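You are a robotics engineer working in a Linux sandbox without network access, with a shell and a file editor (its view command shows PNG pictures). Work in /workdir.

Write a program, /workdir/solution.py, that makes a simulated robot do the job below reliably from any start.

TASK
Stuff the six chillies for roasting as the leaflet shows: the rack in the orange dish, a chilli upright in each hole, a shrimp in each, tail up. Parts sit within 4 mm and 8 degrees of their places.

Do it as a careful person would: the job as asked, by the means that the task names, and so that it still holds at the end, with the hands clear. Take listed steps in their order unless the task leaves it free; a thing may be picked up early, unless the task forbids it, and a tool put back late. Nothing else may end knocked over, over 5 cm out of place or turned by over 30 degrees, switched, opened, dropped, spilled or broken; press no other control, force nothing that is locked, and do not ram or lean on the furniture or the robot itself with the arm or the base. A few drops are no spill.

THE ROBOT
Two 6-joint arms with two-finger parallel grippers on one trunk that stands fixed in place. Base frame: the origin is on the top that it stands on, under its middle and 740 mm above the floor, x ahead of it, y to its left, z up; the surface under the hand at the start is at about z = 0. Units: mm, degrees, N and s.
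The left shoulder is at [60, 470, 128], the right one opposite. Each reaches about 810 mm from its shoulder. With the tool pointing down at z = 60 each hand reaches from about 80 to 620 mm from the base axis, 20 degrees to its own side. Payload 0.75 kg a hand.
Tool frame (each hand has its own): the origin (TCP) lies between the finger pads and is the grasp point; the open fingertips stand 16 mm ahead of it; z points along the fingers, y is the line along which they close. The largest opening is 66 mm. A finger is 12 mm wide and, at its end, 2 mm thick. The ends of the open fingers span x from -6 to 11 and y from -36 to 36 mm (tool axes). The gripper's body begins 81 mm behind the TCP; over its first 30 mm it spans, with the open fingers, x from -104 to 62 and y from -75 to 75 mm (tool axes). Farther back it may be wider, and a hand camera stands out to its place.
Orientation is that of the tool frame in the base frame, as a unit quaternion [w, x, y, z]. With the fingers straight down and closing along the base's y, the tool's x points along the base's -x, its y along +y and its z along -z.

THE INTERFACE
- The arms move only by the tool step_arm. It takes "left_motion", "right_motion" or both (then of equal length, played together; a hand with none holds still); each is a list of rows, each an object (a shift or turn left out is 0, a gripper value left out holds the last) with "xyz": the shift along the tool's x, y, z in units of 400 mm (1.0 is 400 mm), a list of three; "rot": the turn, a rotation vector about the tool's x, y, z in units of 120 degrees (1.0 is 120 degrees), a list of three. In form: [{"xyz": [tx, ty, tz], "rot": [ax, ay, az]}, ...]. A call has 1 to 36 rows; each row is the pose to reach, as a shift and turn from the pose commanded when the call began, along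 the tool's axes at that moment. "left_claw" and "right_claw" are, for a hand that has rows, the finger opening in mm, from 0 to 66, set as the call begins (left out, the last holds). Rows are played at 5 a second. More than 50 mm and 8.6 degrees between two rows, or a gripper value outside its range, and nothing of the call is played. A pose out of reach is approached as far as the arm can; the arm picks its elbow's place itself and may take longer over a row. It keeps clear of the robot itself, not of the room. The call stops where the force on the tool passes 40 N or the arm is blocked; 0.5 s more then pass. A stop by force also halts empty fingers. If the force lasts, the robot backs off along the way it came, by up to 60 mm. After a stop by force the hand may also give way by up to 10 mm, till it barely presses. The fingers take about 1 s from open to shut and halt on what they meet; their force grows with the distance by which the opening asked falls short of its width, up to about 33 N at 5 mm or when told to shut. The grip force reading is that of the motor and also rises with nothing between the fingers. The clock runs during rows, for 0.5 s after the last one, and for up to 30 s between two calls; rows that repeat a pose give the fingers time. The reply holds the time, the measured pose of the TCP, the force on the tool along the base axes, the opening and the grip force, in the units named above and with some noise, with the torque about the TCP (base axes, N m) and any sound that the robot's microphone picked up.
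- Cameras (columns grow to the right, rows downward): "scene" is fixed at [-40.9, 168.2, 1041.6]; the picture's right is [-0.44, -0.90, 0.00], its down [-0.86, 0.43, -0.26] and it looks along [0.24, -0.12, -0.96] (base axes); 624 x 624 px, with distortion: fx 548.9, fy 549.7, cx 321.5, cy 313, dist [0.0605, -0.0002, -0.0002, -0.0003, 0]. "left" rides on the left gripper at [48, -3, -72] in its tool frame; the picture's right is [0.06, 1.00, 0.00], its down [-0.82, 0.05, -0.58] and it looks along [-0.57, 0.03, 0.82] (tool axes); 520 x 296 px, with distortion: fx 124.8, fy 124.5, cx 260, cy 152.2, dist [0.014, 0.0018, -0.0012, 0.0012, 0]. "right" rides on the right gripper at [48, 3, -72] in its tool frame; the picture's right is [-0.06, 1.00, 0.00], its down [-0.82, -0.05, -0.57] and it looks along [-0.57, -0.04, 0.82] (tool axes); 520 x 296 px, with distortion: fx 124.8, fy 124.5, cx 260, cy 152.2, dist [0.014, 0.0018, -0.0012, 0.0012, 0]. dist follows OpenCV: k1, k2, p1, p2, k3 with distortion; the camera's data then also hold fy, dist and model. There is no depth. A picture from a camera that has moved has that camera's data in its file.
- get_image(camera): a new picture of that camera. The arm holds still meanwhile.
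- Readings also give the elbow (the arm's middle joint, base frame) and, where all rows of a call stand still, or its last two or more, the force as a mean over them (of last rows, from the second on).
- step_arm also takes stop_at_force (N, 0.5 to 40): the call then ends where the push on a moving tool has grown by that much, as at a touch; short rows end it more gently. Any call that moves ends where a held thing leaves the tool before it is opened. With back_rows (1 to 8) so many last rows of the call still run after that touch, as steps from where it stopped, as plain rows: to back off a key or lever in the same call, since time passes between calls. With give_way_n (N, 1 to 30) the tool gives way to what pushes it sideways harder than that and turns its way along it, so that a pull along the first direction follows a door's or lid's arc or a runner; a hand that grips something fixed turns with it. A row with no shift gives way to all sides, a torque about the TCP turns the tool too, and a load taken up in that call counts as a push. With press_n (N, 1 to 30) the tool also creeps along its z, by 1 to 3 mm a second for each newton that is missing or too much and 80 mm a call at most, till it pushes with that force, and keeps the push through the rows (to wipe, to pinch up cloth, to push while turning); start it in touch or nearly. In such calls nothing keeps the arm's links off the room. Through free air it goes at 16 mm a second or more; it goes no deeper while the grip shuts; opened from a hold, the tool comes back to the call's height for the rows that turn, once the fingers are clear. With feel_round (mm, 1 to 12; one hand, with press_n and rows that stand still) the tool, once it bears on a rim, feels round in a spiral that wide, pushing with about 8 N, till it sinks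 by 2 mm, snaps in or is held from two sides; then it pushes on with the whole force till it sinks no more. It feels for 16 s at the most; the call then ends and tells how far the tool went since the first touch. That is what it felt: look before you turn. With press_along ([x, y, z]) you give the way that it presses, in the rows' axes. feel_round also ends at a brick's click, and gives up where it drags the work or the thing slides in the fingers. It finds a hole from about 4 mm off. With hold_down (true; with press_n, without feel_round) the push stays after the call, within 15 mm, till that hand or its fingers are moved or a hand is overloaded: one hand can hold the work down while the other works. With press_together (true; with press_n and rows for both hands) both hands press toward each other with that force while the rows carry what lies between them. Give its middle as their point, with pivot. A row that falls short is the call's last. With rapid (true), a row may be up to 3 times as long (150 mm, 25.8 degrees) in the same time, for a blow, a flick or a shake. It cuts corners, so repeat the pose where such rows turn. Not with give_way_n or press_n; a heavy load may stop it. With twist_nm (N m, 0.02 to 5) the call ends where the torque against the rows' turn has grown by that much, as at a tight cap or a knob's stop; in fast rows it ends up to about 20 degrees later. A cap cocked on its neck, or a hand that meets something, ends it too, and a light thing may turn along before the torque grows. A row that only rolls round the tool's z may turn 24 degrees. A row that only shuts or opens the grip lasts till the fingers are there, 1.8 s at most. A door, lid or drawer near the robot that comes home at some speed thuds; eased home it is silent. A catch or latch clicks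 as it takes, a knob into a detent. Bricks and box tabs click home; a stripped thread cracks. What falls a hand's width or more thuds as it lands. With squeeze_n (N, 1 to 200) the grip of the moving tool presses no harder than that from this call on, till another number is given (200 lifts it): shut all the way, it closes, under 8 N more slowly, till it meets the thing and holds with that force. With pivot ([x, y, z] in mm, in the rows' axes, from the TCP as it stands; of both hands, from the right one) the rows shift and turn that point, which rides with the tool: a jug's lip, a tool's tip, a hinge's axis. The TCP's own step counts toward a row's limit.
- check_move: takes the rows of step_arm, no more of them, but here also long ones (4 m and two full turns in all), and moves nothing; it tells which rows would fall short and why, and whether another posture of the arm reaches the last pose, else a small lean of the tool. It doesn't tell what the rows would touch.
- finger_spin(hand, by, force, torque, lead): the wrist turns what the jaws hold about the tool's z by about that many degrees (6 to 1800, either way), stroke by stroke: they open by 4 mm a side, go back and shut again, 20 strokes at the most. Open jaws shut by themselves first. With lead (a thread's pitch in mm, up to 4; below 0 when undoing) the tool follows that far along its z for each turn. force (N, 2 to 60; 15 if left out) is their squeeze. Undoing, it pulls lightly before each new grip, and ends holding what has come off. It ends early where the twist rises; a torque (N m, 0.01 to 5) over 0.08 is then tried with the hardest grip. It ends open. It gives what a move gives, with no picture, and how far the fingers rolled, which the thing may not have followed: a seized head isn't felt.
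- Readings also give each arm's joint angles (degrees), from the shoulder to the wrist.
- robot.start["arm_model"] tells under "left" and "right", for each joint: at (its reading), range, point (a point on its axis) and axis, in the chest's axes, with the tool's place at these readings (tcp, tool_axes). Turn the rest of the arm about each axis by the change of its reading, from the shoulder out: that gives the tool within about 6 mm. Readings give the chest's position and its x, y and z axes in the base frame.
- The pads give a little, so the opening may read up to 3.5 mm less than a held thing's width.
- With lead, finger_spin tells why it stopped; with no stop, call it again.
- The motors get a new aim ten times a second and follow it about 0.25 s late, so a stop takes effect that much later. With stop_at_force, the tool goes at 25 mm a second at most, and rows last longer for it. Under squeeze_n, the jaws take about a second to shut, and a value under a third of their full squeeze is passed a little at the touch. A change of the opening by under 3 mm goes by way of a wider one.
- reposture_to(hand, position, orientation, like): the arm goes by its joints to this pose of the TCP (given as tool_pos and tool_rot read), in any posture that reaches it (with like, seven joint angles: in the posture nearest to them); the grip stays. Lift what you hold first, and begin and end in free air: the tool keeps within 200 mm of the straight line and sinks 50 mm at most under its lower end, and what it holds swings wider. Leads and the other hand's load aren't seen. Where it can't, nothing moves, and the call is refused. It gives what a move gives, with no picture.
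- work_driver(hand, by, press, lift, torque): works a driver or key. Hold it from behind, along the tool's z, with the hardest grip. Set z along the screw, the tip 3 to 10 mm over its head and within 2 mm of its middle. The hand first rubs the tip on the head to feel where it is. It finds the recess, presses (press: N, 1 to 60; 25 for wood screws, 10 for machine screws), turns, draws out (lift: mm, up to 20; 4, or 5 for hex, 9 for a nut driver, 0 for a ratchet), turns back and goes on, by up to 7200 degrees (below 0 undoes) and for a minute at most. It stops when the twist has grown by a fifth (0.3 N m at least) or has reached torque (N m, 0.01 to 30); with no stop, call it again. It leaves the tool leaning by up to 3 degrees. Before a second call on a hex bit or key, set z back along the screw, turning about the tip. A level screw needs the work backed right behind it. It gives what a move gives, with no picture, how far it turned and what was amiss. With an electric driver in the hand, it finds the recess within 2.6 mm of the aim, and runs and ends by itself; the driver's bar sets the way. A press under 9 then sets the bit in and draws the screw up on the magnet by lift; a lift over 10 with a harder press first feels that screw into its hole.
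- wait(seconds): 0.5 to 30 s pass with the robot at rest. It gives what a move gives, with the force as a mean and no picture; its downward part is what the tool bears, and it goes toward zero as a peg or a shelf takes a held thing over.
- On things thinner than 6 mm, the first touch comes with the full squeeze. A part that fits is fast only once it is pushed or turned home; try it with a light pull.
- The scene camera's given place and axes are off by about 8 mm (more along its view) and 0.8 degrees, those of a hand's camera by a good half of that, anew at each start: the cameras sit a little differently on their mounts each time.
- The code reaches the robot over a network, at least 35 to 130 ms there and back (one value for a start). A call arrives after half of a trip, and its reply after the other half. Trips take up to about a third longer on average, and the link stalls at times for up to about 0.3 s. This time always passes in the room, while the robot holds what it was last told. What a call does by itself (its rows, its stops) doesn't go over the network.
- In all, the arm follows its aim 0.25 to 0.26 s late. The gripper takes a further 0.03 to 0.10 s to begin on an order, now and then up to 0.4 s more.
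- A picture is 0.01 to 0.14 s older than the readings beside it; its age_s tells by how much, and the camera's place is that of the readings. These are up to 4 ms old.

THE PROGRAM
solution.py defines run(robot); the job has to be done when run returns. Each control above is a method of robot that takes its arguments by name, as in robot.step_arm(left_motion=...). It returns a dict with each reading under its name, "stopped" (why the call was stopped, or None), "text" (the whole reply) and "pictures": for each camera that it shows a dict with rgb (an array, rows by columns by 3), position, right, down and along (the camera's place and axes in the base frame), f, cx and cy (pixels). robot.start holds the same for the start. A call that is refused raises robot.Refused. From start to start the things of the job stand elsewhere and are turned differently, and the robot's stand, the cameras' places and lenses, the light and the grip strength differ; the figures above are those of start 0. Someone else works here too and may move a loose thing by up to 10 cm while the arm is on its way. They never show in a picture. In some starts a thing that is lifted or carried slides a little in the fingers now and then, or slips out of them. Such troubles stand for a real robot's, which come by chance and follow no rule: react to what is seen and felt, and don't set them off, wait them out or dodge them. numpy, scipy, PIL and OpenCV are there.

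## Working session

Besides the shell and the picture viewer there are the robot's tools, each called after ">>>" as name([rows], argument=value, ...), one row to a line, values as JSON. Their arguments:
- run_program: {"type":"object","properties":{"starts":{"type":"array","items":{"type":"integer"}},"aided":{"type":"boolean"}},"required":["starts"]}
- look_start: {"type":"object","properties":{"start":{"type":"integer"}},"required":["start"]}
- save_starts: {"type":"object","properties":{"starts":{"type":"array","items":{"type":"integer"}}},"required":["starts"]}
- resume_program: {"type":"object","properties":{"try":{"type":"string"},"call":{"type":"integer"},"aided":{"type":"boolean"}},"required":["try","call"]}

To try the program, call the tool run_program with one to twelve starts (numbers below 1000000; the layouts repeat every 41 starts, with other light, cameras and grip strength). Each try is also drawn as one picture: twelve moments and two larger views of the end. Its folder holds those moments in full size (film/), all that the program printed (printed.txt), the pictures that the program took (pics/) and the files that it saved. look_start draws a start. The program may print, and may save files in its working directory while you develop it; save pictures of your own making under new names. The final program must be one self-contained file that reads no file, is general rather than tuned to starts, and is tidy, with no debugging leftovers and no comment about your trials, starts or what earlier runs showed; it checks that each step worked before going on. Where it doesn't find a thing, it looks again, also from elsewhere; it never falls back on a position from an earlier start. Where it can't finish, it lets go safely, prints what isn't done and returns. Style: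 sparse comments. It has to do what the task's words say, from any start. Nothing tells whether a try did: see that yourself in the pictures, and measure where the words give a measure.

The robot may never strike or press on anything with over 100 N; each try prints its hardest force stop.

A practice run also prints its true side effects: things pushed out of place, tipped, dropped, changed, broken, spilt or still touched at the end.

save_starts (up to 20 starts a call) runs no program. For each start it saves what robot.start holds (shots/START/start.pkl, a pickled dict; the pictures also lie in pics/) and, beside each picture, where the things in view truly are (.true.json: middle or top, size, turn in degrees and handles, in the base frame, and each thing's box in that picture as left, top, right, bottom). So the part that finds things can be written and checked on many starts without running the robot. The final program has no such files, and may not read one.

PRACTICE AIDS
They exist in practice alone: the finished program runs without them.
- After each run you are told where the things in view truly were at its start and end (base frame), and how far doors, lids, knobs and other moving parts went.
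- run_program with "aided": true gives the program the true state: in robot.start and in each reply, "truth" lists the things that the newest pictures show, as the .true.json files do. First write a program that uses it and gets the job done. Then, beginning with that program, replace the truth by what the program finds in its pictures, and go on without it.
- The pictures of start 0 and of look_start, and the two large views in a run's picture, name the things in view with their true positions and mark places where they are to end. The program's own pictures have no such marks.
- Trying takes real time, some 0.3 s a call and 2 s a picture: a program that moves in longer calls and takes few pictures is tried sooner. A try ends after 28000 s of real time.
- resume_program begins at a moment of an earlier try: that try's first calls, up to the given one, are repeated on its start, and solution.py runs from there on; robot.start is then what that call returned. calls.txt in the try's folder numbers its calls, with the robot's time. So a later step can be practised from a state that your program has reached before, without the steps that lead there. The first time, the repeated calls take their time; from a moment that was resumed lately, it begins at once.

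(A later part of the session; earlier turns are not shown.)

```bash
cd /workdir; cat src/job.py
```

```text
# --------------------------------------------------------------------- job

HOVER = 48.0
# A shrimp leans on its chilli's rim by the weight of its tail, and so is straight when the chilli leans inward.
# Fingers CLASP mm apart in two facing chillies leave each mouth about TIPPED mm inward of its hole's middle.
LEAN, TIPPED, CLASP = 5.0, 1.5, 27.4
TIPS = np.array([3.0, 0, 16])  # the middle of the fingers' ends, in the tool's frame
PLAY = 1.0  # a loaded chilli rests against the outer side of its hole
Plan = namedtuple("Plan", "score arm part grip how")
Stop = namedtuple("Stop", "score hole spin drop")


def about(point, turn):
    return pose(None, point) @ pose(rot(turn)) @ pose(None, -np.asarray(point, float))


def rocking(mouth, play):
    """A seated chilli rocks about its waist; its mouth tells how far."""
    return pose(None, [play, 0, 0]) @ about([0, 0, WAIST], np.degrees(np.cross(UP, [mouth[0] - play, mouth[1], 0]) / (LENGTH - WAIST)))


def astray(move):
    """How far this move of the rack takes its holes."""
    return np.linalg.norm(apply(move, HOLES) - HOLES, axis=1).max()


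def likelier(narrow, wide):
    return wide if wide.quality > narrow.quality + 0.08 else narrow


def best(plans, what):
    plan = max(plans, key=lambda plan: plan.score, default=None)
    if plan is None or plan.score == -np.inf:
        raise Setback("no way to " + what)
    return plan


class Job(Bench):
    def __init__(self, robot):
        super().__init__(robot)
        self.kept, self.unchecked = set(), set()
        self.drift, self.dip, self.nestles = pose(), 4.2, 0

    def holder(self):
        return next((arm for arm in self.arms if arm.held is not None), None)

    def is_open(self, food, hole):
        return self.standing(food, hole) is None and (food is CHILLI or self.standing(CHILLI, hole) is not None)

    def room_for(self, *parts):
        return self.room(None, [*parts, *self.arms, *(arm.held for arm in self.arms)])

    def close_on(self, arm, part, grip, hold, refresh):
        """Come down on a part, looking on the way, and grip it. `grip` is the tool's pose in its frame."""
        self.make_way(arm)
        self.open_wide(arm)
        entry = backed(grip, 14) if hold.aside else grip
        self.travel(arm, arm.solve(raised(part.T @ entry, HOVER), 1.0))
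        refresh(self.look(arm))
        arm.grip(hold.opening, rows=2)
        self.reach(arm, raised(part.T @ entry, 0 if hold.aside else 20), within=2.0, point=pad(hold.depth))
        miss = self.reach(arm, part.T @ grip, 7, 1.2, pad(hold.depth))
        if np.linalg.norm(miss) > 4.5:
            raise Setback(f"the fingers didn't get round the {part.kind.name}")
        if not hold.width[0] < arm.grip(0, hold.squeeze, rows=7) < hold.width[1]:
            arm.grip(hold.opening)
            raise Setback(f"the fingers missed the {part.kind.name}")
        off_centre = (inv(arm.T) @ part.T @ grip @ [*pad(hold.depth), 1])[1]
        part.put(shifted(part.T, -off_centre * arm.T[:3, 1]), lambda: arm.T)
        arm.held, arm.load, part.hole, part.hold = part, part.kind.mass, None, hold

    def see_rack(self, view):
        if "rack" not in view.shown:
            self.doubted.add("rack")
            raise Setback("the rack isn't where it was")

    def measure_held(self, *views):
        """See how the part sits in the fingers; False while in doubt. One picture alone isn't believed on a long slide."""
        part = views[0].arm.held
        sights, pivot = [(view.from_hand(), Room().hides) for view in views], pose(None, pad(part.hold.depth))
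        narrow, wide = (fit(part.kind, part.local, pivot, spread, sights, filled=False) for spread in ([2, 3, 2, 1.2, 0.6, 1.2], [2, 14, 2, 6, 0.6, 6]))
        found = likelier(narrow, wide)
        if found.quality < 0.85 - 0.11 * len(views) or len(views) == 1 and found is wide and gap(narrow.T, wide.T)[0] > 3:
            return False
        part.local = found.T
        return True

    def study_held(self, arm, poses):
        """Look at the held part from these poses of the tool, till it is plain how it sits."""
        views = []
        for T in poses:
            if T is not None:
                q = arm.solve(T, 1.0)
                if q is None:
                    continue
                self.travel(arm, q)
            views.append(self.look(arm))
            if self.measure_held(*views):
                return True
        return False

    def let_go(self, arm, carrier):
        part = arm.held
        part.put(part.T, self.carrier(carrier))
        arm.held, arm.load = None, 0.0
        arm.grip(part.hold.release)
        return part

    def withdraw(self, arm, back=35.0):
        for mm, up in ((back, 30), (back, 10), (0, 45), (back / 2, 10), (0, 20)):
            T = backed(arm.T, mm)
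            first, second = arm.line(T), arm.line(raised(T, up), start=T)
            if first and second:
                return self.check(arm, arm.follow(first + second))

    # The rack

    def rack_ends(self, rack, dish):
        return min((dish @ pose(rot([0, 0, turn])) for turn in (0, 180)), key=lambda T: gap(rack, T)[1])

    def plan_rack(self):
        rack, dish = self.world.spot("rack"), raised(self.world.spot("dish"), FLOOR)
        goal, room = self.rack_ends(rack, dish), self.room_for("rack", "dish")
        stops = [rack, raised(rack, HOVER), raised(blend(rack, goal, 0.5), HOVER), raised(goal, HOVER), goal]
        plans = []
        for arm, (lean, grip) in product(self.arms, top_grips(RACK.top)):
            score = ease(arm, room, [T @ grip for T in stops], 48, 100) - abs(lean) / 2
            if score > -np.inf:
                spare = SHOULDER_NM - arm.chain.weight(arm.solve(rack @ grip), RACK.mass)[1]
                plans.append(Plan(score + 30 * min(spare - 0.6, 0), arm, None, grip, None))
        return best(plans, "carry the rack")

    def lift_rack(self):
        self.confirm(self.nearer_arm(self.world.spot("rack")[:3, 3]), *{"rack", "dish"} & (self.world.known | {"rack"}))
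        plan = self.plan_rack()
        arm, rack = plan.arm, Part(RACK, self.carrier("rack"), self.world.spot("rack"))
        self.close_on(arm, rack, plan.grip, RACK.top, self.see_rack)
        self.parts.append(rack)
        self.world.known.discard("rack")
        self.seated = self.fallen = False
        self.reach(arm, raised(arm.T, HOVER), free=False)
        return arm

    def over(self, arm, T, height):
        """The tool's pose with the held rack this high over T."""
        return raised(self.rack_ends(arm.held.T, T), height) @ inv(arm.held.local)

    def bring_rack(self, arm):
        """Hold the rack over the dish. It hides the dish from its own hand, so the other hand looks."""
        other = self.other(arm)
        self.measure_held(self.look(arm))
        for _ in range(4):
            if "dish" not in self.world.known - self.doubted:
                before = self.world.spot("dish")
                self.hold_aside(arm, before[:3, 3])
                self.locate("dish")
                unmoved = gap(before, self.world.spot("dish"))[0] < 5
            else:
                unmoved = False
            dish = self.world.spot("dish")
            self.make_way(arm)
            self.travel(arm, arm.solve(self.over(arm, dish, FLOOR + HOVER), 1.0))
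            room, away = self.free_space(other), bearing(dish[:3, 3] - other.chain.shoulder)
            around = (gaze(other, room, self.balls(other), dish[:3, 3], distance, away + turn + 180, away + turn, slant, 15)
                      for distance, turn, slant in product((230, 290), (-45, -20, 0, 20, 45), (40, 55)))
            if unmoved or self.peer(other, "dish", around, 3):
                return self.make_way(arm)
            self.doubted.add("dish")
        raise Setback("the dish doesn't stay in its place")

    def hold_aside(self, arm, spot):
        self.make_way(arm)
        room, balls, plans = self.free_space(arm), self.balls(arm), []
        for way, far in product(range(0, 360, 30), (130, 180)):
            q = arm.solve(pose(arm.T[:3, :3], spot * [1, 1, 0] + far * heading(way) + (DECK + HOVER + 15) * UP))
            if q is not None and clearance(arm, room, q, balls) > 15:
                seen = np.linalg.norm(arm.tool(q)[:3, 3] - self.other(arm).chain.shoulder)
                plans.append(Plan(far / 10 + seen / 30 - strain(q), arm, None, None, q))
        self.travel(arm, best(plans, "hold the rack aside").how)

    def lower_rack(self, arm):
        """Set the rack into the dish. An end that catches on the rim tilts it, and the aim is shifted away from that end."""
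        rack, aim = arm.held, np.zeros(3)

        def tool(height):
            return self.over(arm, shifted(self.world.spot("dish"), aim), FLOOR + height)

        for _ in range(4):
            if not self.study_held(arm, [None, tool(HOVER + 20), tool(HOVER + 40)]):
                raise Setback("the rack isn't seen in the fingers")
            self.reach(arm, tool(32), 15, 1.0, free=False)
            self.reach(arm, tool(9), 5, free=False)
            self.study_held(arm, [None, None])
            slope = rack.T[:3, 2] * [1, 1, 0]
            if np.linalg.norm(slope) < 0.05 and rack.T[2, 3] < FLOOR + 16:
                break
            aim += 20 * slope
            self.reach(arm, raised(arm.T, 30), free=False)
        else:
            raise Setback("the rack doesn't go into the dish")
        self.reach(arm, tool(2.5), 3, 0.9, free=False)
        self.parts.remove(self.let_go(arm, "dish"))
        outward = np.sign(rack.T[0, 1])
        self.world.put_into("rack", "dish", flat_pose(*rack.T[:2, 3], bearing(outward * rack.T[:3, 0]), FLOOR))
        self.world.loosen("rack", 2.5, 1.5)
        self.world.known.discard("dish")
        self.seated = True
        self.withdraw(arm, 30)

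    def rack_misfit(self):
        """How far the rack is from the dish's middle, judged by the handles from both ends."""
        self.confirm(self.nearer_arm(self.world.spot("rack")[:3, 3]), "rack")
        views = []
        for turn in (0, 35, -35):
            for end in (1, -1):
                target = apply(self.world.spot("rack"), [end * 70, 0, DECK])
                arm, toward = self.nearer_arm(apply(self.world.spot("rack"), [end * 400, 0, 0])), bearing(-end * self.world.spot("rack")[:3, 0]) + turn
                view = self.glance(arm, target, 170, toward + 180, toward, 25, 18)
                if view is not None and "rack" in view.shown:
                    views.append(view)
            if not views:
                self.doubted.add("rack")
                raise Setback("the rack isn't seen")
            dish = raised(self.world.spot("rack"), -FLOOR)
            found = self.measure(Handle, dish, dish, [0.01, 0.01, 2, 3, 3, 0.01], views, ["dish", *self.arms])
            if found.quality > 0.45 and found.count > 20:
                self.world.put_into("dish", "rack", found.T)
                self.world.known.discard("dish")
                self.drift = inv(found.T) @ dish
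                return astray(self.drift)
        self.drift = pose()
        return np.inf

    def nudge_rack(self):
        """Slide the rack to the dish's middle by the tab at the end that is farther off."""
        home = inv(self.drift)
        end = max((pose(rot([0, 0, turn])) @ pose(None, [92, 0, 0]) for turn in (0, 180)), key=lambda end: gap(end, home @ end)[0])
        tab = Part(TAB, self.carrier("rack"), self.world.spot("rack") @ end)
        arm, _ = self.regrip(tab, [(0, None, [])])
        self.parts.append(tab)
        self.unchecked.update(part.hole for part in self.parts if part.kind is SHRIMP and part.hole is not None)
        goal = self.world.spot("rack") @ home
        for _ in range(4):
            self.world.loosen("rack", 1.5, 1.0)
            self.look(arm)
            now = self.world.spot("rack")
            if astray(inv(now) @ goal) < 0.8:
                break
            self.reach(arm, goal @ inv(now) @ arm.T, 1.5, 0.6, pad(TAB.top.depth), free=False)
            self.world.put_into("rack", "rack", goal)
        self.drop_tab(arm)

    def drop_tab(self, arm):
        self.parts.remove(self.let_go(arm, "rack"))
        self.world.loosen("rack", 1.5, 1.0)
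        self.withdraw(arm)

    def seat_rack(self, allowed):
        """See that the rack sits within so many mm of the dish's middle."""
        for turn in range(7):
            misfit = self.rack_misfit() if self.seated else np.inf
            if misfit < allowed + 0.15 * turn:
                return
            if misfit < 7:
                self.nudge_rack()
            elif all(part.hole is None for part in self.parts):
                arm = self.holder() or self.lift_rack()
                self.bring_rack(arm)
                self.lower_rack(arm)
            else:
                break
        raise Setback("the rack isn't seen to sit in the middle of the dish")

    # Planning for chillies and shrimps

    def seat(self, hole):
        return self.world.spot("rack") @ CHILLI.seat(hole)

    def berth(self, food, hole, spin=0.0):
        """Where a part is to be let down to."""
        if food is CHILLI:
            return self.seat(hole) @ about([0, 0, WAIST], [0, -LEAN, 0]) @ pose(rot([0, 0, spin]))
        return self.standing(CHILLI, hole).T @ pose(rot([0, 0, spin]), [0, 0, food.level])

    def perch(self, hole, spin=0.0):
        """A shrimp's pose just over its chilli's floor and short of the rim. With the head outward, the rim stops its lean sooner."""
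        if spin:
            return raised(self.berth(SHRIMP, hole, spin), 1.2)
        out, across = self.mouth(hole)
        head = np.array([2.8, across / 2, SHRIMP.level + 1.2])
        return self.seat(hole) @ pose(rot(np.degrees(np.cross(UP, unit([out + 3.7, across, LENGTH] - head)))), head)

    def clasp(self, column, turn, lean, tips):
        """The tool's pose and opening with a fingertip at each of these points in two facing mouths."""
        far, near = (apply(self.seat(hole), [*tip, LENGTH - self.dip]) for hole, tip in zip((column, column + 3), tips))
        axes = tool_axes(bearing(far - near) + turn, lean)
        return pose(axes, (far + near) / 2 - axes @ TIPS), np.linalg.norm(far - near)

    def stops(self, arm, room, food, hole, grip, hold, drops):
        """The turns about the upright with which a part can be let into a hole; a shrimp's right turn is much preferred."""
        for spin in range(0, 360, 10) if hold is not food.top else [0]:
            T, cost = self.berth(food, hole, spin), 0
            if food is SHRIMP and spin:
                cost = 25 if room.gaps(placed(T @ pose(rot([0, 10, 0])), food.balls[-4:])).min() > 3 else np.inf
            above = ease(arm, room, [raised(T, HOVER) @ grip], hold.release) - cost
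            for drop in drops if above > -np.inf else []:
                P = raised(T, drop) @ grip
                yield Stop(above + ease(arm, room, [P, backed(P, 35)], hold.release) - drop + drops[0], hole, spin, drop)
< truncated lines 311-517 >
...f.see_rack(self.views[arm])
        self.unchecked.update(holes)
        # Each fingertip goes down between the rim and the shrimp's back.
        least, most = out + 2.6 - np.sqrt(BORE ** 2 - (6 + np.minimum(np.abs(across - aside), 4)) ** 2), out - 7
        tips = np.clip(least.max(), None, np.maximum(least, most))
        entry, opening = self.clasp(column, *how, np.c_[tips, aside])
        arm.grip(opening, rows=1)
        self.reach(arm, raised(entry, self.dip + 7), 18, 1.2, TIPS)
        if self.reach(arm, entry, 6, 1.0, TIPS, free=False)[2] > 2.2:
            raise Setback("the fingers didn't get into the chillies")
        if np.ptp(tips) > 1.5:
            arm.grip(opening - 5, 8, rows=1)
            self.check(arm, arm.settle(self.clasp(column, *how, np.c_[[tips.max()] * 2, aside])[0], 1.0, TIPS))
        arm.grip(CLASP + 3.4, 8, rows=1)
        for _ in range(2):
            mouths = self.sight_mouths(arm, *holes)
            if mouths[:, 0].sum() > 1:
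                self.dip = min(self.dip + 0.6, 6)
                break
            far, near = np.maximum(mouths, [-2.6, -np.inf]) - wanted
            shift = self.seat(column)[:3, :2] @ np.clip((near - far) / 2, -2, 2)
            if np.linalg.norm(shift) < 0.7:
                break
            self.check(arm, arm.creep(shift, TIPS))
        arm.grip(CLASP, 2, rows=1)
        self.reach(arm, raised(arm.T, HOVER - 2), 12, lead=2, squeeze_n=8, **{arm.side + "_claw": arm.opening + 4})
        self.world.loosen("rack", 0.6, 0.3)
        if self.sight_mouths(arm, *holes)[:, 0].max() > 1.0:
            raise Setback("the chillies didn't follow the fingers")

    def nestle(self, hole):
        """Turn a shrimp's tail outward and stand it on its head."""
        part = self.standing(SHRIMP, hole)
        arm, (poses, spin) = self.regrip(part, list(self.turns(part)))
        grip, head = inv(part.local), part.local[:3, 3]
        self.reach(arm, poses[0] @ grip, 6, 1.5, head)
        path = [arm.solve(T @ grip, 1.0) for T in poses[1:]]
        if any(q is None for q in path):
            raise Setback(f"the {arm.side} arm doesn't reach")
        self.check(arm, arm.follow(path))
        self.sight_mouths(arm, hole)
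        T = self.perch(hole, spin)
        self.reach(arm, T @ pose(None, [-1.2, 0, 2.5]) @ grip, 6, 1.2, head)
        self.reach(arm, T @ grip, 2, 1.0, head, free=False)
        self.release(arm, hole, spin)

    def lift_out(self, part, hole):
        T = self.berth(SHRIMP, hole)
        arm, _ = self.regrip(part, [(0, None, [raised(T, HOVER), T])])
        self.reach(arm, raised(arm.T, HOVER))

    # Checking

    def measure_standing(self, part, views):
        level, spread = (WAIST, [3, 3, 0.01, 1, 1, 1.2]) if part.kind is CHILLI else (20, [3.5, 4, 6, 1.5, 1.5, 2])
        chilli, pivot = self.standing(CHILLI, part.hole), pose(None, [0, 0, level])
        room = self.room(views[0].arm, [part, chilli])

        def hides(eye, pts):
            return room.hides(eye, pts) | (part is not chilli and walled_in(*(apply(inv(chilli.T), p) for p in (eye, pts))))

        guesses, fits, sights = [(part.T, 1), (part.T, 2.5)], [], [(view, hides) for view in views]
        if part.kind is SHRIMP:
            upright = raised(self.berth(SHRIMP, part.hole, self.spin(part)), 1.5)
            guesses += [(upright @ pose(rot(11 * heading(way))), 1.3) for way in range(0, 360, 45)]
            guesses += [(upright @ pose(rot([0, 0, spin]) @ rot([0, 7, 0])), 2) for spin in range(30, 360, 30)]
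        for T, wide in guesses:
            for search, scale in ((True, wide), (False, 1.5), (False, 1.5)):
                found = fit(part.kind, T, T @ pivot, scale * np.array(spread), sights, search)
                T = found.T
            fits.append(found)
            if max(found.quality for found in fits) > (0.78 if len(fits) < 10 else 0.7):
                break
        found = grounded = max(fits, key=lambda found: found.quality)
        # A shrimp's lean shows better once its hidden head is taken to stand on the floor.
        for _ in range(3 * (part.kind is SHRIMP)):
            T = raised(grounded.T, self.seat(part.hole)[2, 3] + SHRIMP.level + 0.6 - grounded.T[2, 3])
            grounded = fit(SHRIMP, T, T @ pivot, [5, 12, 9, 2.2, 2.2, 0.3], sights, False)
        return likelier(grounded, found)

    def update_standing(self, part, views):
        """Take a standing part's pose from these pictures if they bear it out; gives by what margin they do."""
        found = self.measure_standing(part, views)
        if found.quality > part.kind.standing_bar:
            part.put(found.T)
            mouth = apply(inv(self.seat(part.hole)) @ part.T, [0, 0, LENGTH])
            if part.kind is CHILLI and mouth[2] < LENGTH + 2:
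                self.lean_chilli(part.hole, mouth[:2])
        return found.quality - part.kind.standing_bar

    def spin(self, part):
        return bearing((inv(self.berth(SHRIMP, part.hole)) @ part.T)[:3, 0])

    def contents(self, hole):
        return [part for part in (self.standing(CHILLI, hole), self.standing(SHRIMP, hole)) if part is not None]

    def views_of(self, wishes):
        """Pictures of the rack, each of a hole from a side and at a slant."""
        arm = next((arm for arm in self.arms if arm not in self.parked), self.nearer_arm(self.world.spot("rack")[:3, 3]))
        self.confirm(arm, "rack")
        for hole, turn, slant in wishes:
            target = apply(self.world.spot("rack"), HOLES[hole] + [0, 0, 30])
            toward = bearing(target - arm.chain.shoulder) + turn
            view = self.glance(arm, target, 140, toward + 180, toward, slant, 13)
            if view is not None and "rack" in view.shown:
                yield view

    def inspect(self, hole):
        """Measure what stands in a hole, from two sides or more."""
        parts, views, margins = self.contents(hole), [], []
        for view in self.views_of((hole, turn, slant) for turn, slant in ((-50, 40), (50, 40), (0, 10), (-90, 25), (90, 25))):
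            views.append(view)
            if len(views) > 2 or len(views) == 2 and angle(*(view.C[:3, 3] - raised(self.seat(hole), LENGTH)[:3, 3] for view in views)) > 25:
                margins = [self.update_standing(part, views) for part in parts]
                if min(margins, default=1) > (0.11 if len(views) == 2 else 0):
                    break
        if parts and not margins:
            self.doubted.add("rack")
            raise Setback("the rack isn't seen")
        self.unchecked.discard(hole)
        if parts and margins[-1] <= 0:
            self.parts.remove(parts[-1])
            raise Setback(f"the {parts[-1].kind.name} doesn't stand in its place")

    def audit(self):
        """Measure what stands in all holes; one that stays in doubt gets pictures of its own."""
        views = list(self.views_of(((0, -50, 40), (5, -50, 40), (2, 50, 40), (3, 50, 40))))
        self.unchecked = {hole for hole in range(6)
                          if len(views) < 3 or min((self.update_standing(part, views) for part in self.contents(hole)), default=1) < 0.06}
        while self.unchecked:
            self.inspect(min(self.unchecked))

    def recall(self, food):
        """A part that lies nowhere may stand in the rack after all."""
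        for hole in range(6):
            if self.count(food) < 6 and self.is_open(food, hole):
                self.parts.append(Part(food, pose, pose()))
                self.place(self.parts[-1], hole)
                with suppress(Setback):
                    self.inspect(hole)

    def posture(self, part, move=pose()):
        """A standing part's turn (sideways, outward, round the upright) and the shift of its middle, against its place."""
        local = inv(part.kind.seat(part.hole)) @ move @ part.local
        return rotvec(local[:3, :3]), part.kind.centre(local) - part.kind.middle

    def is_crooked(self, part, slack=0.0, move=pose()):
        turn, shift = self.posture(part, move)
        if part.kind is CHILLI:
            return shift[2] > (1.5 if self.standing(SHRIMP, part.hole) is None else 3.2)
        return np.linalg.norm(turn) > 6.2 + slack or abs(shift[1]) > 3 + slack

    def is_off(self, shrimp, slack=0.0, move=pose()):
        return np.linalg.norm(self.posture(shrimp, move)[1]) > 3.2 + slack

    def sits_badly(self, hole, slack):
        """Whether a shrimp is askew in its chilli, or would be off its place even with the chilli tipped inward."""
        chilli, shrimp = self.contents(hole)
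        tipping = CHILLI.seat(hole) @ rocking(self.wanted_mouth(hole), PLAY) @ inv(chilli.local)
        askew = gap(self.berth(SHRIMP, hole), shrimp.T)[1] > 7.5 + 2 * slack
        return askew or all(self.is_crooked(shrimp, slack, move) or self.is_off(shrimp, slack + 0.3, move) for move in (pose(), tipping))

    # The order of the work

    def fill(self, food, hole):
        """Get a part to stand in a hole, a shrimp with its tail outward."""
        for _ in range(16):
            part = self.standing(food, hole)
            stray = next((part for part in self.parts if part.kind is SHRIMP and part.hole is not None and part not in self.kept), None)
            if self.holder() is not None:
                self.deliver(self.holder(), hole)
            elif self.unchecked:
                self.inspect(min(self.unchecked))
            elif food is SHRIMP and self.standing(CHILLI, hole) is None:
                return
            elif part is None:
                self.lift_out(stray, hole) if food is SHRIMP and stray else self.fetch(food, hole)
            elif food is CHILLI and self.is_crooked(part) and self.standing(SHRIMP, hole) is None:
                self.straighten(hole)
            elif food is SHRIMP and abs(self.spin(part)) > 12:
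                self.nestle(hole)
            else:
                return self.kept.add(part)
        raise Setback(f"the {food.name} doesn't get into its place")

    def set_right(self, slack):
        """Act on what the last audit found. Any touch lets the chillies give way to the tails' weight, so they are tipped last."""
        lacking = [(food, hole) for food, hole in product((CHILLI, SHRIMP), range(6)) if self.is_open(food, hole)]
        for food, hole in lacking:
            if food is SHRIMP:
                self.persist(self.fill, CHILLI, hole, tries=2)
            self.persist(self.fill, food, hole, tries=2)
        # The rows take turns, so that their pushes on the rack cancel.
        askew = [hole for hole in (0, 5, 2, 3, 1, 4) if len(self.contents(hole)) == 2 and self.sits_badly(hole, slack)]
        for hole in askew:
            self.persist(self.nestle, hole, tries=1)
            if self.holder() is not None:
                self.persist(self.fill, SHRIMP, hole, tries=2)
        self.nestles = self.nestles + 1 if askew else 0
        for column in (1, 0, 2) if self.nestles % 3 == 0 else ():
            pair = self.contents(column) + self.contents(column + 3)
            if self.standing(CHILLI, column) and self.standing(CHILLI, column + 3) and any(self.is_crooked(part, slack) or part.kind is SHRIMP and self.is_off(part, slack) for part in pair):
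                self.persist(self.draw_together, column, tries=2)

    def faults(self, slack):
        for food, hole in product((CHILLI, SHRIMP), range(6)):
            part = self.standing(food, hole)
            if part is None:
                yield f"the {food.name} of hole {hole + 1} is missing"
            elif self.is_crooked(part, slack) or food is SHRIMP and (self.sits_badly(hole, slack) or self.is_off(part, slack)):
                yield f"the {food.name} of hole {hole + 1} is crooked"

    def recover(self):
        for arm in self.arms:
            with suppress(Setback, self.robot.Refused):
                if arm.held is not None and arm.held.kind is TAB:
                    self.drop_tab(arm)
                if clearance(arm, self.room(arm, [arm.held]), arm.q, self.balls(arm)) < 12 or arm.held is None and arm.T[2, 3] < 100:
                    self.withdraw(arm, 0 if arm.held else 35)

    def set_down(self, arm):
        """Be rid of a held part: on its board if that can be done, else just over what lies under it."""
        part = arm.held
        if isinstance(part.kind, Food):
            with suppress(Setback):
                return self.lay_down(arm, next((hole for hole in range(6) if self.standing(CHILLI, hole)), 0) if part.kind is SHRIMP else 0)
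        if arm.held is part:
            room, balls = self.room(arm, [part]), self.balls(arm)
            drop = next(mm for mm in range(0, 900, 2) if room.gaps(placed(raised(arm.T, -mm), balls)).min() < 2)
            with suppress(Setback):
                self.reach(arm, raised(arm.T, -drop), 5, free=False)
            if arm.held is part:
                self.lose(arm)
            self.withdraw(arm)

    def persist(self, step, *details, tries=5):
        for _ in range(tries):
            try:
                step(*details)
                return True
            except (Setback, self.robot.Refused) as why:
                print(f"Setback: {why}.")
                self.recover()
        if self.holder() is not None:
            with suppress(Setback, self.robot.Refused):
                self.set_down(self.holder())
        return False

    def order(self, food):
        """The far row first; in each row, first the hole farthest from where the parts lie."""
        holes, board = apply(self.world.spot("rack"), HOLES), self.world.spot(food.board)[:3, 3]
        return sorted(range(6), key=lambda hole: (hole // 3, -np.linalg.norm(holes[hole] - board)))

    def work(self):
        """Do the job; returns what isn't done."""
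        if not self.persist(self.survey, tries=2):
            return ["the things weren't all found, so nothing was begun"]
        for food in (CHILLI, SHRIMP):
            self.persist(self.search, food)
        if not self.persist(self.seat_rack, 2.5):
            return ["the rack isn't in the dish, and no chilli or shrimp is in place"]
        for hole in self.order(CHILLI):
            self.persist(self.fill, CHILLI, hole)
        self.persist(self.seat_rack, 1.4, tries=2)
        for hole in self.order(SHRIMP):
            self.persist(self.fill, SHRIMP, hole)
        for turn in range(21):
            slack = min(0.1 * max(turn - 2, 0), 0.6)
            centred = self.persist(self.seat_rack, 2.4 + slack if turn else 1.6, tries=2)
            checked = self.persist(self.audit, tries=3)
            left = list(self.faults(slack)) + ["the rack isn't seen to be centred"] * (not centred) + ["the holes aren't all checked"] * (not checked)
            if not left or turn == 20:
                return left
            self.set_right(slack)


def run(robot):
    job = Job(robot)
    left = job.work()
    for arm in job.arms:
        job.persist(job.park, arm, tries=2)
    print("Not done: " + "; ".join(left) + "." if left else "All six chillies are stuffed.")
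```

```bash
cd /workdir; sed -n 308,520p src/job.py
```

```text
            for drop in drops if above > -np.inf else []:
                P = raised(T, drop) @ grip
                yield Stop(above + ease(arm, room, [P, backed(P, 35)], hold.release) - drop + drops[0], hole, spin, drop)

    def best_stop(self, arm, room, food, hole, grip, hold, drops):
        """Where to stand a part first: a shrimp may be moved on from another chilli of the row."""
        stop = max([Stop(-np.inf, hole, 0, 0), *self.stops(arm, room, food, hole, grip, hold, drops)])
        if food is SHRIMP and hold is not food.top and stop.score < -45:
            for other in range(6):
                if other != hole and other // 3 == hole // 3 and self.is_open(food, other):
                    stop = max([stop, *(s._replace(score=min(s.score, -30) - 15) for s in self.stops(arm, room, food, other, grip, hold, drops))])
        return stop

    def fetches(self, food, T, around, hole, ends):
        """The ways to take a part that lies at T to a hole; `ends` remembers how each would end."""
        for arm, hold in product(self.arms, food.sides):
            for key, grip in side_grips(hold, T, hold.leans).items():
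                case = (arm, hold, key, T[2, 1] > 0)
                if ends.get(case, 0) == -np.inf:
                    continue
                score = ease(arm, around, [T @ grip, raised(T, HOVER) @ grip], hold.opening)
                if score > -np.inf:
                    if case not in ends:
                        ends[case] = self.best_stop(arm, self.room_for(), food, hole, grip, hold, hold.drops[:2]).score
                    yield Plan(score + ends[case] - hold.cost - abs(key[2] - 33) / 4 - 4 * (arm in self.parked), arm, None, grip, hold)

    def plan_fetch(self, food, hole):
        """The best part to fetch; failing that, one to lift with a steeper hand and lay down better."""
        plans, ends, hold = [], {}, food.sides[0]
        for part in self.lying(food):
            around = self.room_for(part)
            urge = 200 * (self.ground(*part.centre[:2])[0] == "rack")
            plans += [plan._replace(score=plan.score + urge, part=part) for plan in self.fetches(food, part.T, around, hole, ends)]
            for arm, (key, grip) in product(self.arms, side_grips(hold, part.T, (0, 10, 20, 30)).items()):
                score = ease(arm, around, [part.T @ grip, raised(part.T, HOVER) @ grip], hold.opening)
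                plans.append(Plan(score + urge - 80 - key[2] / 3 - np.linalg.norm(part.centre - arm.chain.shoulder) / 50, arm, part, grip, hold))
        return best(plans, f"pick up a {food.name}")

    def plan_rest(self, arm, hole):
        """A free spot on the board from which the held part can be fetched."""
        part, board = arm.held, self.world.spot(arm.held.kind.board)
        food, room, grip = part.kind, self.room_for(), inv(part.local)
        options, ends = [], {}
        for x, y, yaw, rest in product(range(-80, 81, 40), range(-80, 81, 40), range(0, 360, 30), range(len(food.rests))):
            T = food.lying(*apply(board, [x, y, 0])[:2], yaw, rest, BOARD)
            if (T @ grip)[2, 2] < -0.5 and room.gaps(placed(raised(T, 12), food.balls)).min() > 8:
                options.append((ease(arm, room, [raised(T, 2) @ grip, raised(T, HOVER) @ grip], part.hold.opening), len(options), T))
        plans = []
        for score, _, T in sorted(options, reverse=True)[:150]:
            if score > -np.inf:
                onward = max((plan.score for plan in self.fetches(food, T, room, hole, ends)), default=-np.inf)
                plans.append(Plan(score + max(onward, -200) - gap(T, part.T)[1] / 30, arm, part, grip, T))
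        return best(plans, f"lay the {food.name} down").how

    def plan_regrip(self, part, ways):
        """How to grip a standing part from above for one of these ways, each with its cost and the poses that it takes."""
        room, hold, plans = self.room_for(part), part.kind.top, []
        outboard = 25 if part.kind is TAB else -3  # the worth of having the camera on the outer side
        for arm, (lean, grip) in product(self.arms, top_grips(hold)):
            start = ease(arm, room, [part.T @ grip, raised(part.T, HOVER) @ grip], hold.opening) - abs(lean) / 3 - 4 * (arm in self.parked) + outboard * (grip[0, 0] > 0)
            for cost, way, poses in ways if start > -np.inf else []:
                plans.append(Plan(start + ease(arm, room, [T @ grip for T in poses], hold.release) - cost, arm, part, grip, way))
        return best(plans, f"grip the {part.kind.name} from above")

    def turns(self, part):
        """The ways to turn a standing shrimp's tail outward, or at a cost halfway, while its head stays in the chilli."""
        hole, spin = part.hole, self.spin(part)
        others = self.room_for(part, self.standing(CHILLI, hole))
        for start, lift in product((spin, spin - 360 * np.sign(spin)), (5, 16, 28)):
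            for end in (0, spin / 2) if start == spin and abs(spin) > 40 else (0,):
                poses = [raised(self.berth(SHRIMP, hole, s), lift) for s in np.linspace(start, end, int(abs(start - end) / 8) + 2)]
                free = min(others.gaps(placed(T, SHRIMP.balls[3:])).min() for T in poses)
                if free > 1:
                    yield lift / 3 + abs(start) / 30 + 2 * max(7 - free, 0) + 60 * bool(end), (poses, end), [part.T, *poses, self.perch(hole, end)]

    # Handling chillies and shrimps

    def fetch(self, food, hole):
        self.search(food)
        if not self.lying(food):
            self.recall(food)
            raise Setback(f"no {food.name} is left to fetch")
        _, arm, part, grip, hold = self.plan_fetch(food, hole)
        known = self.count(food)

        def refresh(view):
            self.review(view, food, part)
            if part not in self.parts or self.count(food) < known:
                raise Setback(f"a {food.name} isn't where it was")

        self.close_on(arm, part, grip, hold, refresh)
        self.reach(arm, raised(arm.T, HOVER), 16)
        self.measure_held(self.look(arm))

    def lay_down(self, arm, hole):
        part, T = arm.held, self.plan_rest(arm, hole)
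        self.travel(arm, arm.solve(raised(T, HOVER) @ inv(part.local), 1.0))
        self.measure_held(self.look(arm))
        self.reach(arm, raised(T, 20) @ inv(part.local), within=2.0)
        self.reach(arm, raised(T, 2) @ inv(part.local), 6, 1.5)
        self.let_go(arm, part.kind.board).put(T)
        self.withdraw(arm, 20)

    def deliver(self, arm, hole):
        """Stand the held part in the rack, or lay it down where this grip won't do."""
        part = arm.held
        self.confirm(arm, "rack")
        stop = self.best_stop(arm, self.room_for(), part.kind, hole, inv(part.local), part.hold, part.hold.drops)
        if stop.score == -np.inf or not self.stand(arm, *stop[1:]):
            self.lay_down(arm, hole)

    def stand(self, arm, hole, spin, drop):
        """Let the held part down into its place, unless it has slid. False if it can't be seen how it sits."""
        part, before = arm.held, arm.held.local

        def tool(height):
            return raised(self.berth(part.kind, hole, spin), height) @ inv(part.local)

        if not self.study_held(arm, [tool(HOVER + rise) for rise in (6, 36, 66)]) and part.hold is not part.kind.top:
            return False
        if gap(arm.T, tool(HOVER + 6))[0] > 12:
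            self.travel(arm, arm.solve(tool(HOVER + 6), 1.0))
            self.look(arm)
        if "rack" not in self.doubted and gap(before, part.local)[0] < 5:
            for height, step, within in ((HOVER, 12, 1.5), (drop + 14, 8, 1.2), (drop, 5, 1.2)):
                self.reach(arm, tool(height), step, within, part.local[:3, 3])
            self.release(arm, hole, spin)
        return True

    def place(self, part, hole, spin=0.0):
        """Note a part as standing in a hole, till a look tells better."""
        part.put(self.berth(part.kind, hole, spin * (part.kind is SHRIMP)), self.carrier("rack"))
        part.hole = hole
        self.unchecked.add(hole)

    def release(self, arm, hole, spin=0.0):
        self.place(self.let_go(arm, "rack"), hole, spin)
        self.world.loosen("rack", 0.6, 0.3)
        self.withdraw(arm)

    def lose(self, arm):
        """What slips out over an empty hole may have gone into it."""
        part, T = arm.held, arm.held.T
        super().lose(arm)
        for hole in range(6) if isinstance(part.kind, Food) else []:
            if self.is_open(part.kind, hole):
                local = inv(self.berth(part.kind, hole)) @ T
                if np.linalg.norm(local[:2, 3]) < 18:
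                    self.place(part, hole, bearing(local[:3, 0]))
                    self.parts.append(part)

    def regrip(self, part, ways):
        plan = self.plan_regrip(part, ways)
        self.unchecked.update({part.hole} - {None})
        if part.kind is SHRIMP:
            # The fingers aim to right a leaning shrimp a little: an error toward its lean would push the rack.
            aside = apply(inv(part.T) @ self.seat(part.hole), [0, 0, 85])[1]
            part.put(part.T @ pose(rot([np.clip(-0.4 * aside, -3.5, 3.5), 0, 0])))
        self.close_on(plan.arm, part, plan.grip, part.kind.top, self.see_rack)
        return plan.arm, plan.how

    def straighten(self, hole):
        part, T = self.standing(CHILLI, hole), self.berth(CHILLI, hole)
        arm, _ = self.regrip(part, [(0, None, [raised(T, 4)])])
        grip, tip = inv(part.local), part.local[:3, 3]
        self.reach(arm, raised(part.T, 4) @ grip)
        self.reach(arm, raised(T, 4) @ grip, 3, 0.8, tip)
        self.reach(arm, raised(T, 0.3) @ grip, 2, 0.8, tip, free=False)
        self.release(arm, hole)

    def lean_chilli(self, hole, mouth):
        self.standing(CHILLI, hole).put(self.seat(hole) @ rocking(mouth, PLAY * (len(self.contents(hole)) == 2)))

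    def mouth(self, hole):
        return apply(inv(self.seat(hole)) @ self.standing(CHILLI, hole).T, [0, 0, LENGTH])[:2]

    def sight_mouths(self, arm, *holes):
        view = self.look(arm)
        for hole in holes:
            mouth = find_mouth(view, self.seat(hole))
            if mouth is not None:
                self.lean_chilli(hole, mouth)
        return np.array([self.mouth(hole) for hole in holes])

    def wanted_mouth(self, hole):
        """Where a chilli's mouth should be: inward, and away from the side to which its shrimp has rolled."""
        shrimp = self.standing(SHRIMP, hole)
        rolled = 0.0 if shrimp is None else self.posture(shrimp)[1][1] - self.mouth(hole)[1]
        return np.array([-TIPPED, np.clip(-0.4 * rolled, -1.5, 1.5)])

    def plan_clasp(self, column):
        room, plans = self.room_for(*self.contents(column), *self.contents(column + 3)), []
        for arm, turn, lean in product(self.arms, (90, -90), range(-20, 21, 5)):
            T, _ = self.clasp(column, turn, lean, np.zeros((2, 2)))
            averted = (self.world.spot("rack")[:3, 3] - T[:3, 3]) @ T[:3, 0] > 20
            score = ease(arm, room, [raised(T, HOVER), T], 44) - abs(lean) / 2 - 12 * (arm in self.parked) - 20 * averted
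            if score > -np.inf:
                plans.append(Plan(score - np.abs(arm.solve(T) - arm.q).max() / 20, arm, None, None, (turn, lean)))
        return best(plans, "reach into two chillies")

    def draw_together(self, column):
        """Tip two facing chillies inward by their inner rims. The two pushes cancel, so the loose rack stays put."""
        _, arm, _, _, how = self.plan_clasp(column)
        holes = column, column + 3
        wanted = np.array([self.wanted_mouth(hole) for hole in holes])
        aside = wanted[:, 1] - wanted[:, 1].mean() / 2
        self.make_way(arm)
        self.travel(arm, arm.solve(raised(self.clasp(column, *how, np.zeros((2, 2)))[0], HOVER - 2), 1.0))
        out, across = self.sight_mouths(arm, *holes).T
        self.see_rack(self.views[arm])
        self.unchecked.update(holes)
        # Each fingertip goes down between the rim and the shrimp's back.
        least, most = out + 2.6 - np.sqrt(BORE ** 2 - (6 + np.minimum(np.abs(across - aside), 4)) ** 2), out - 7
```

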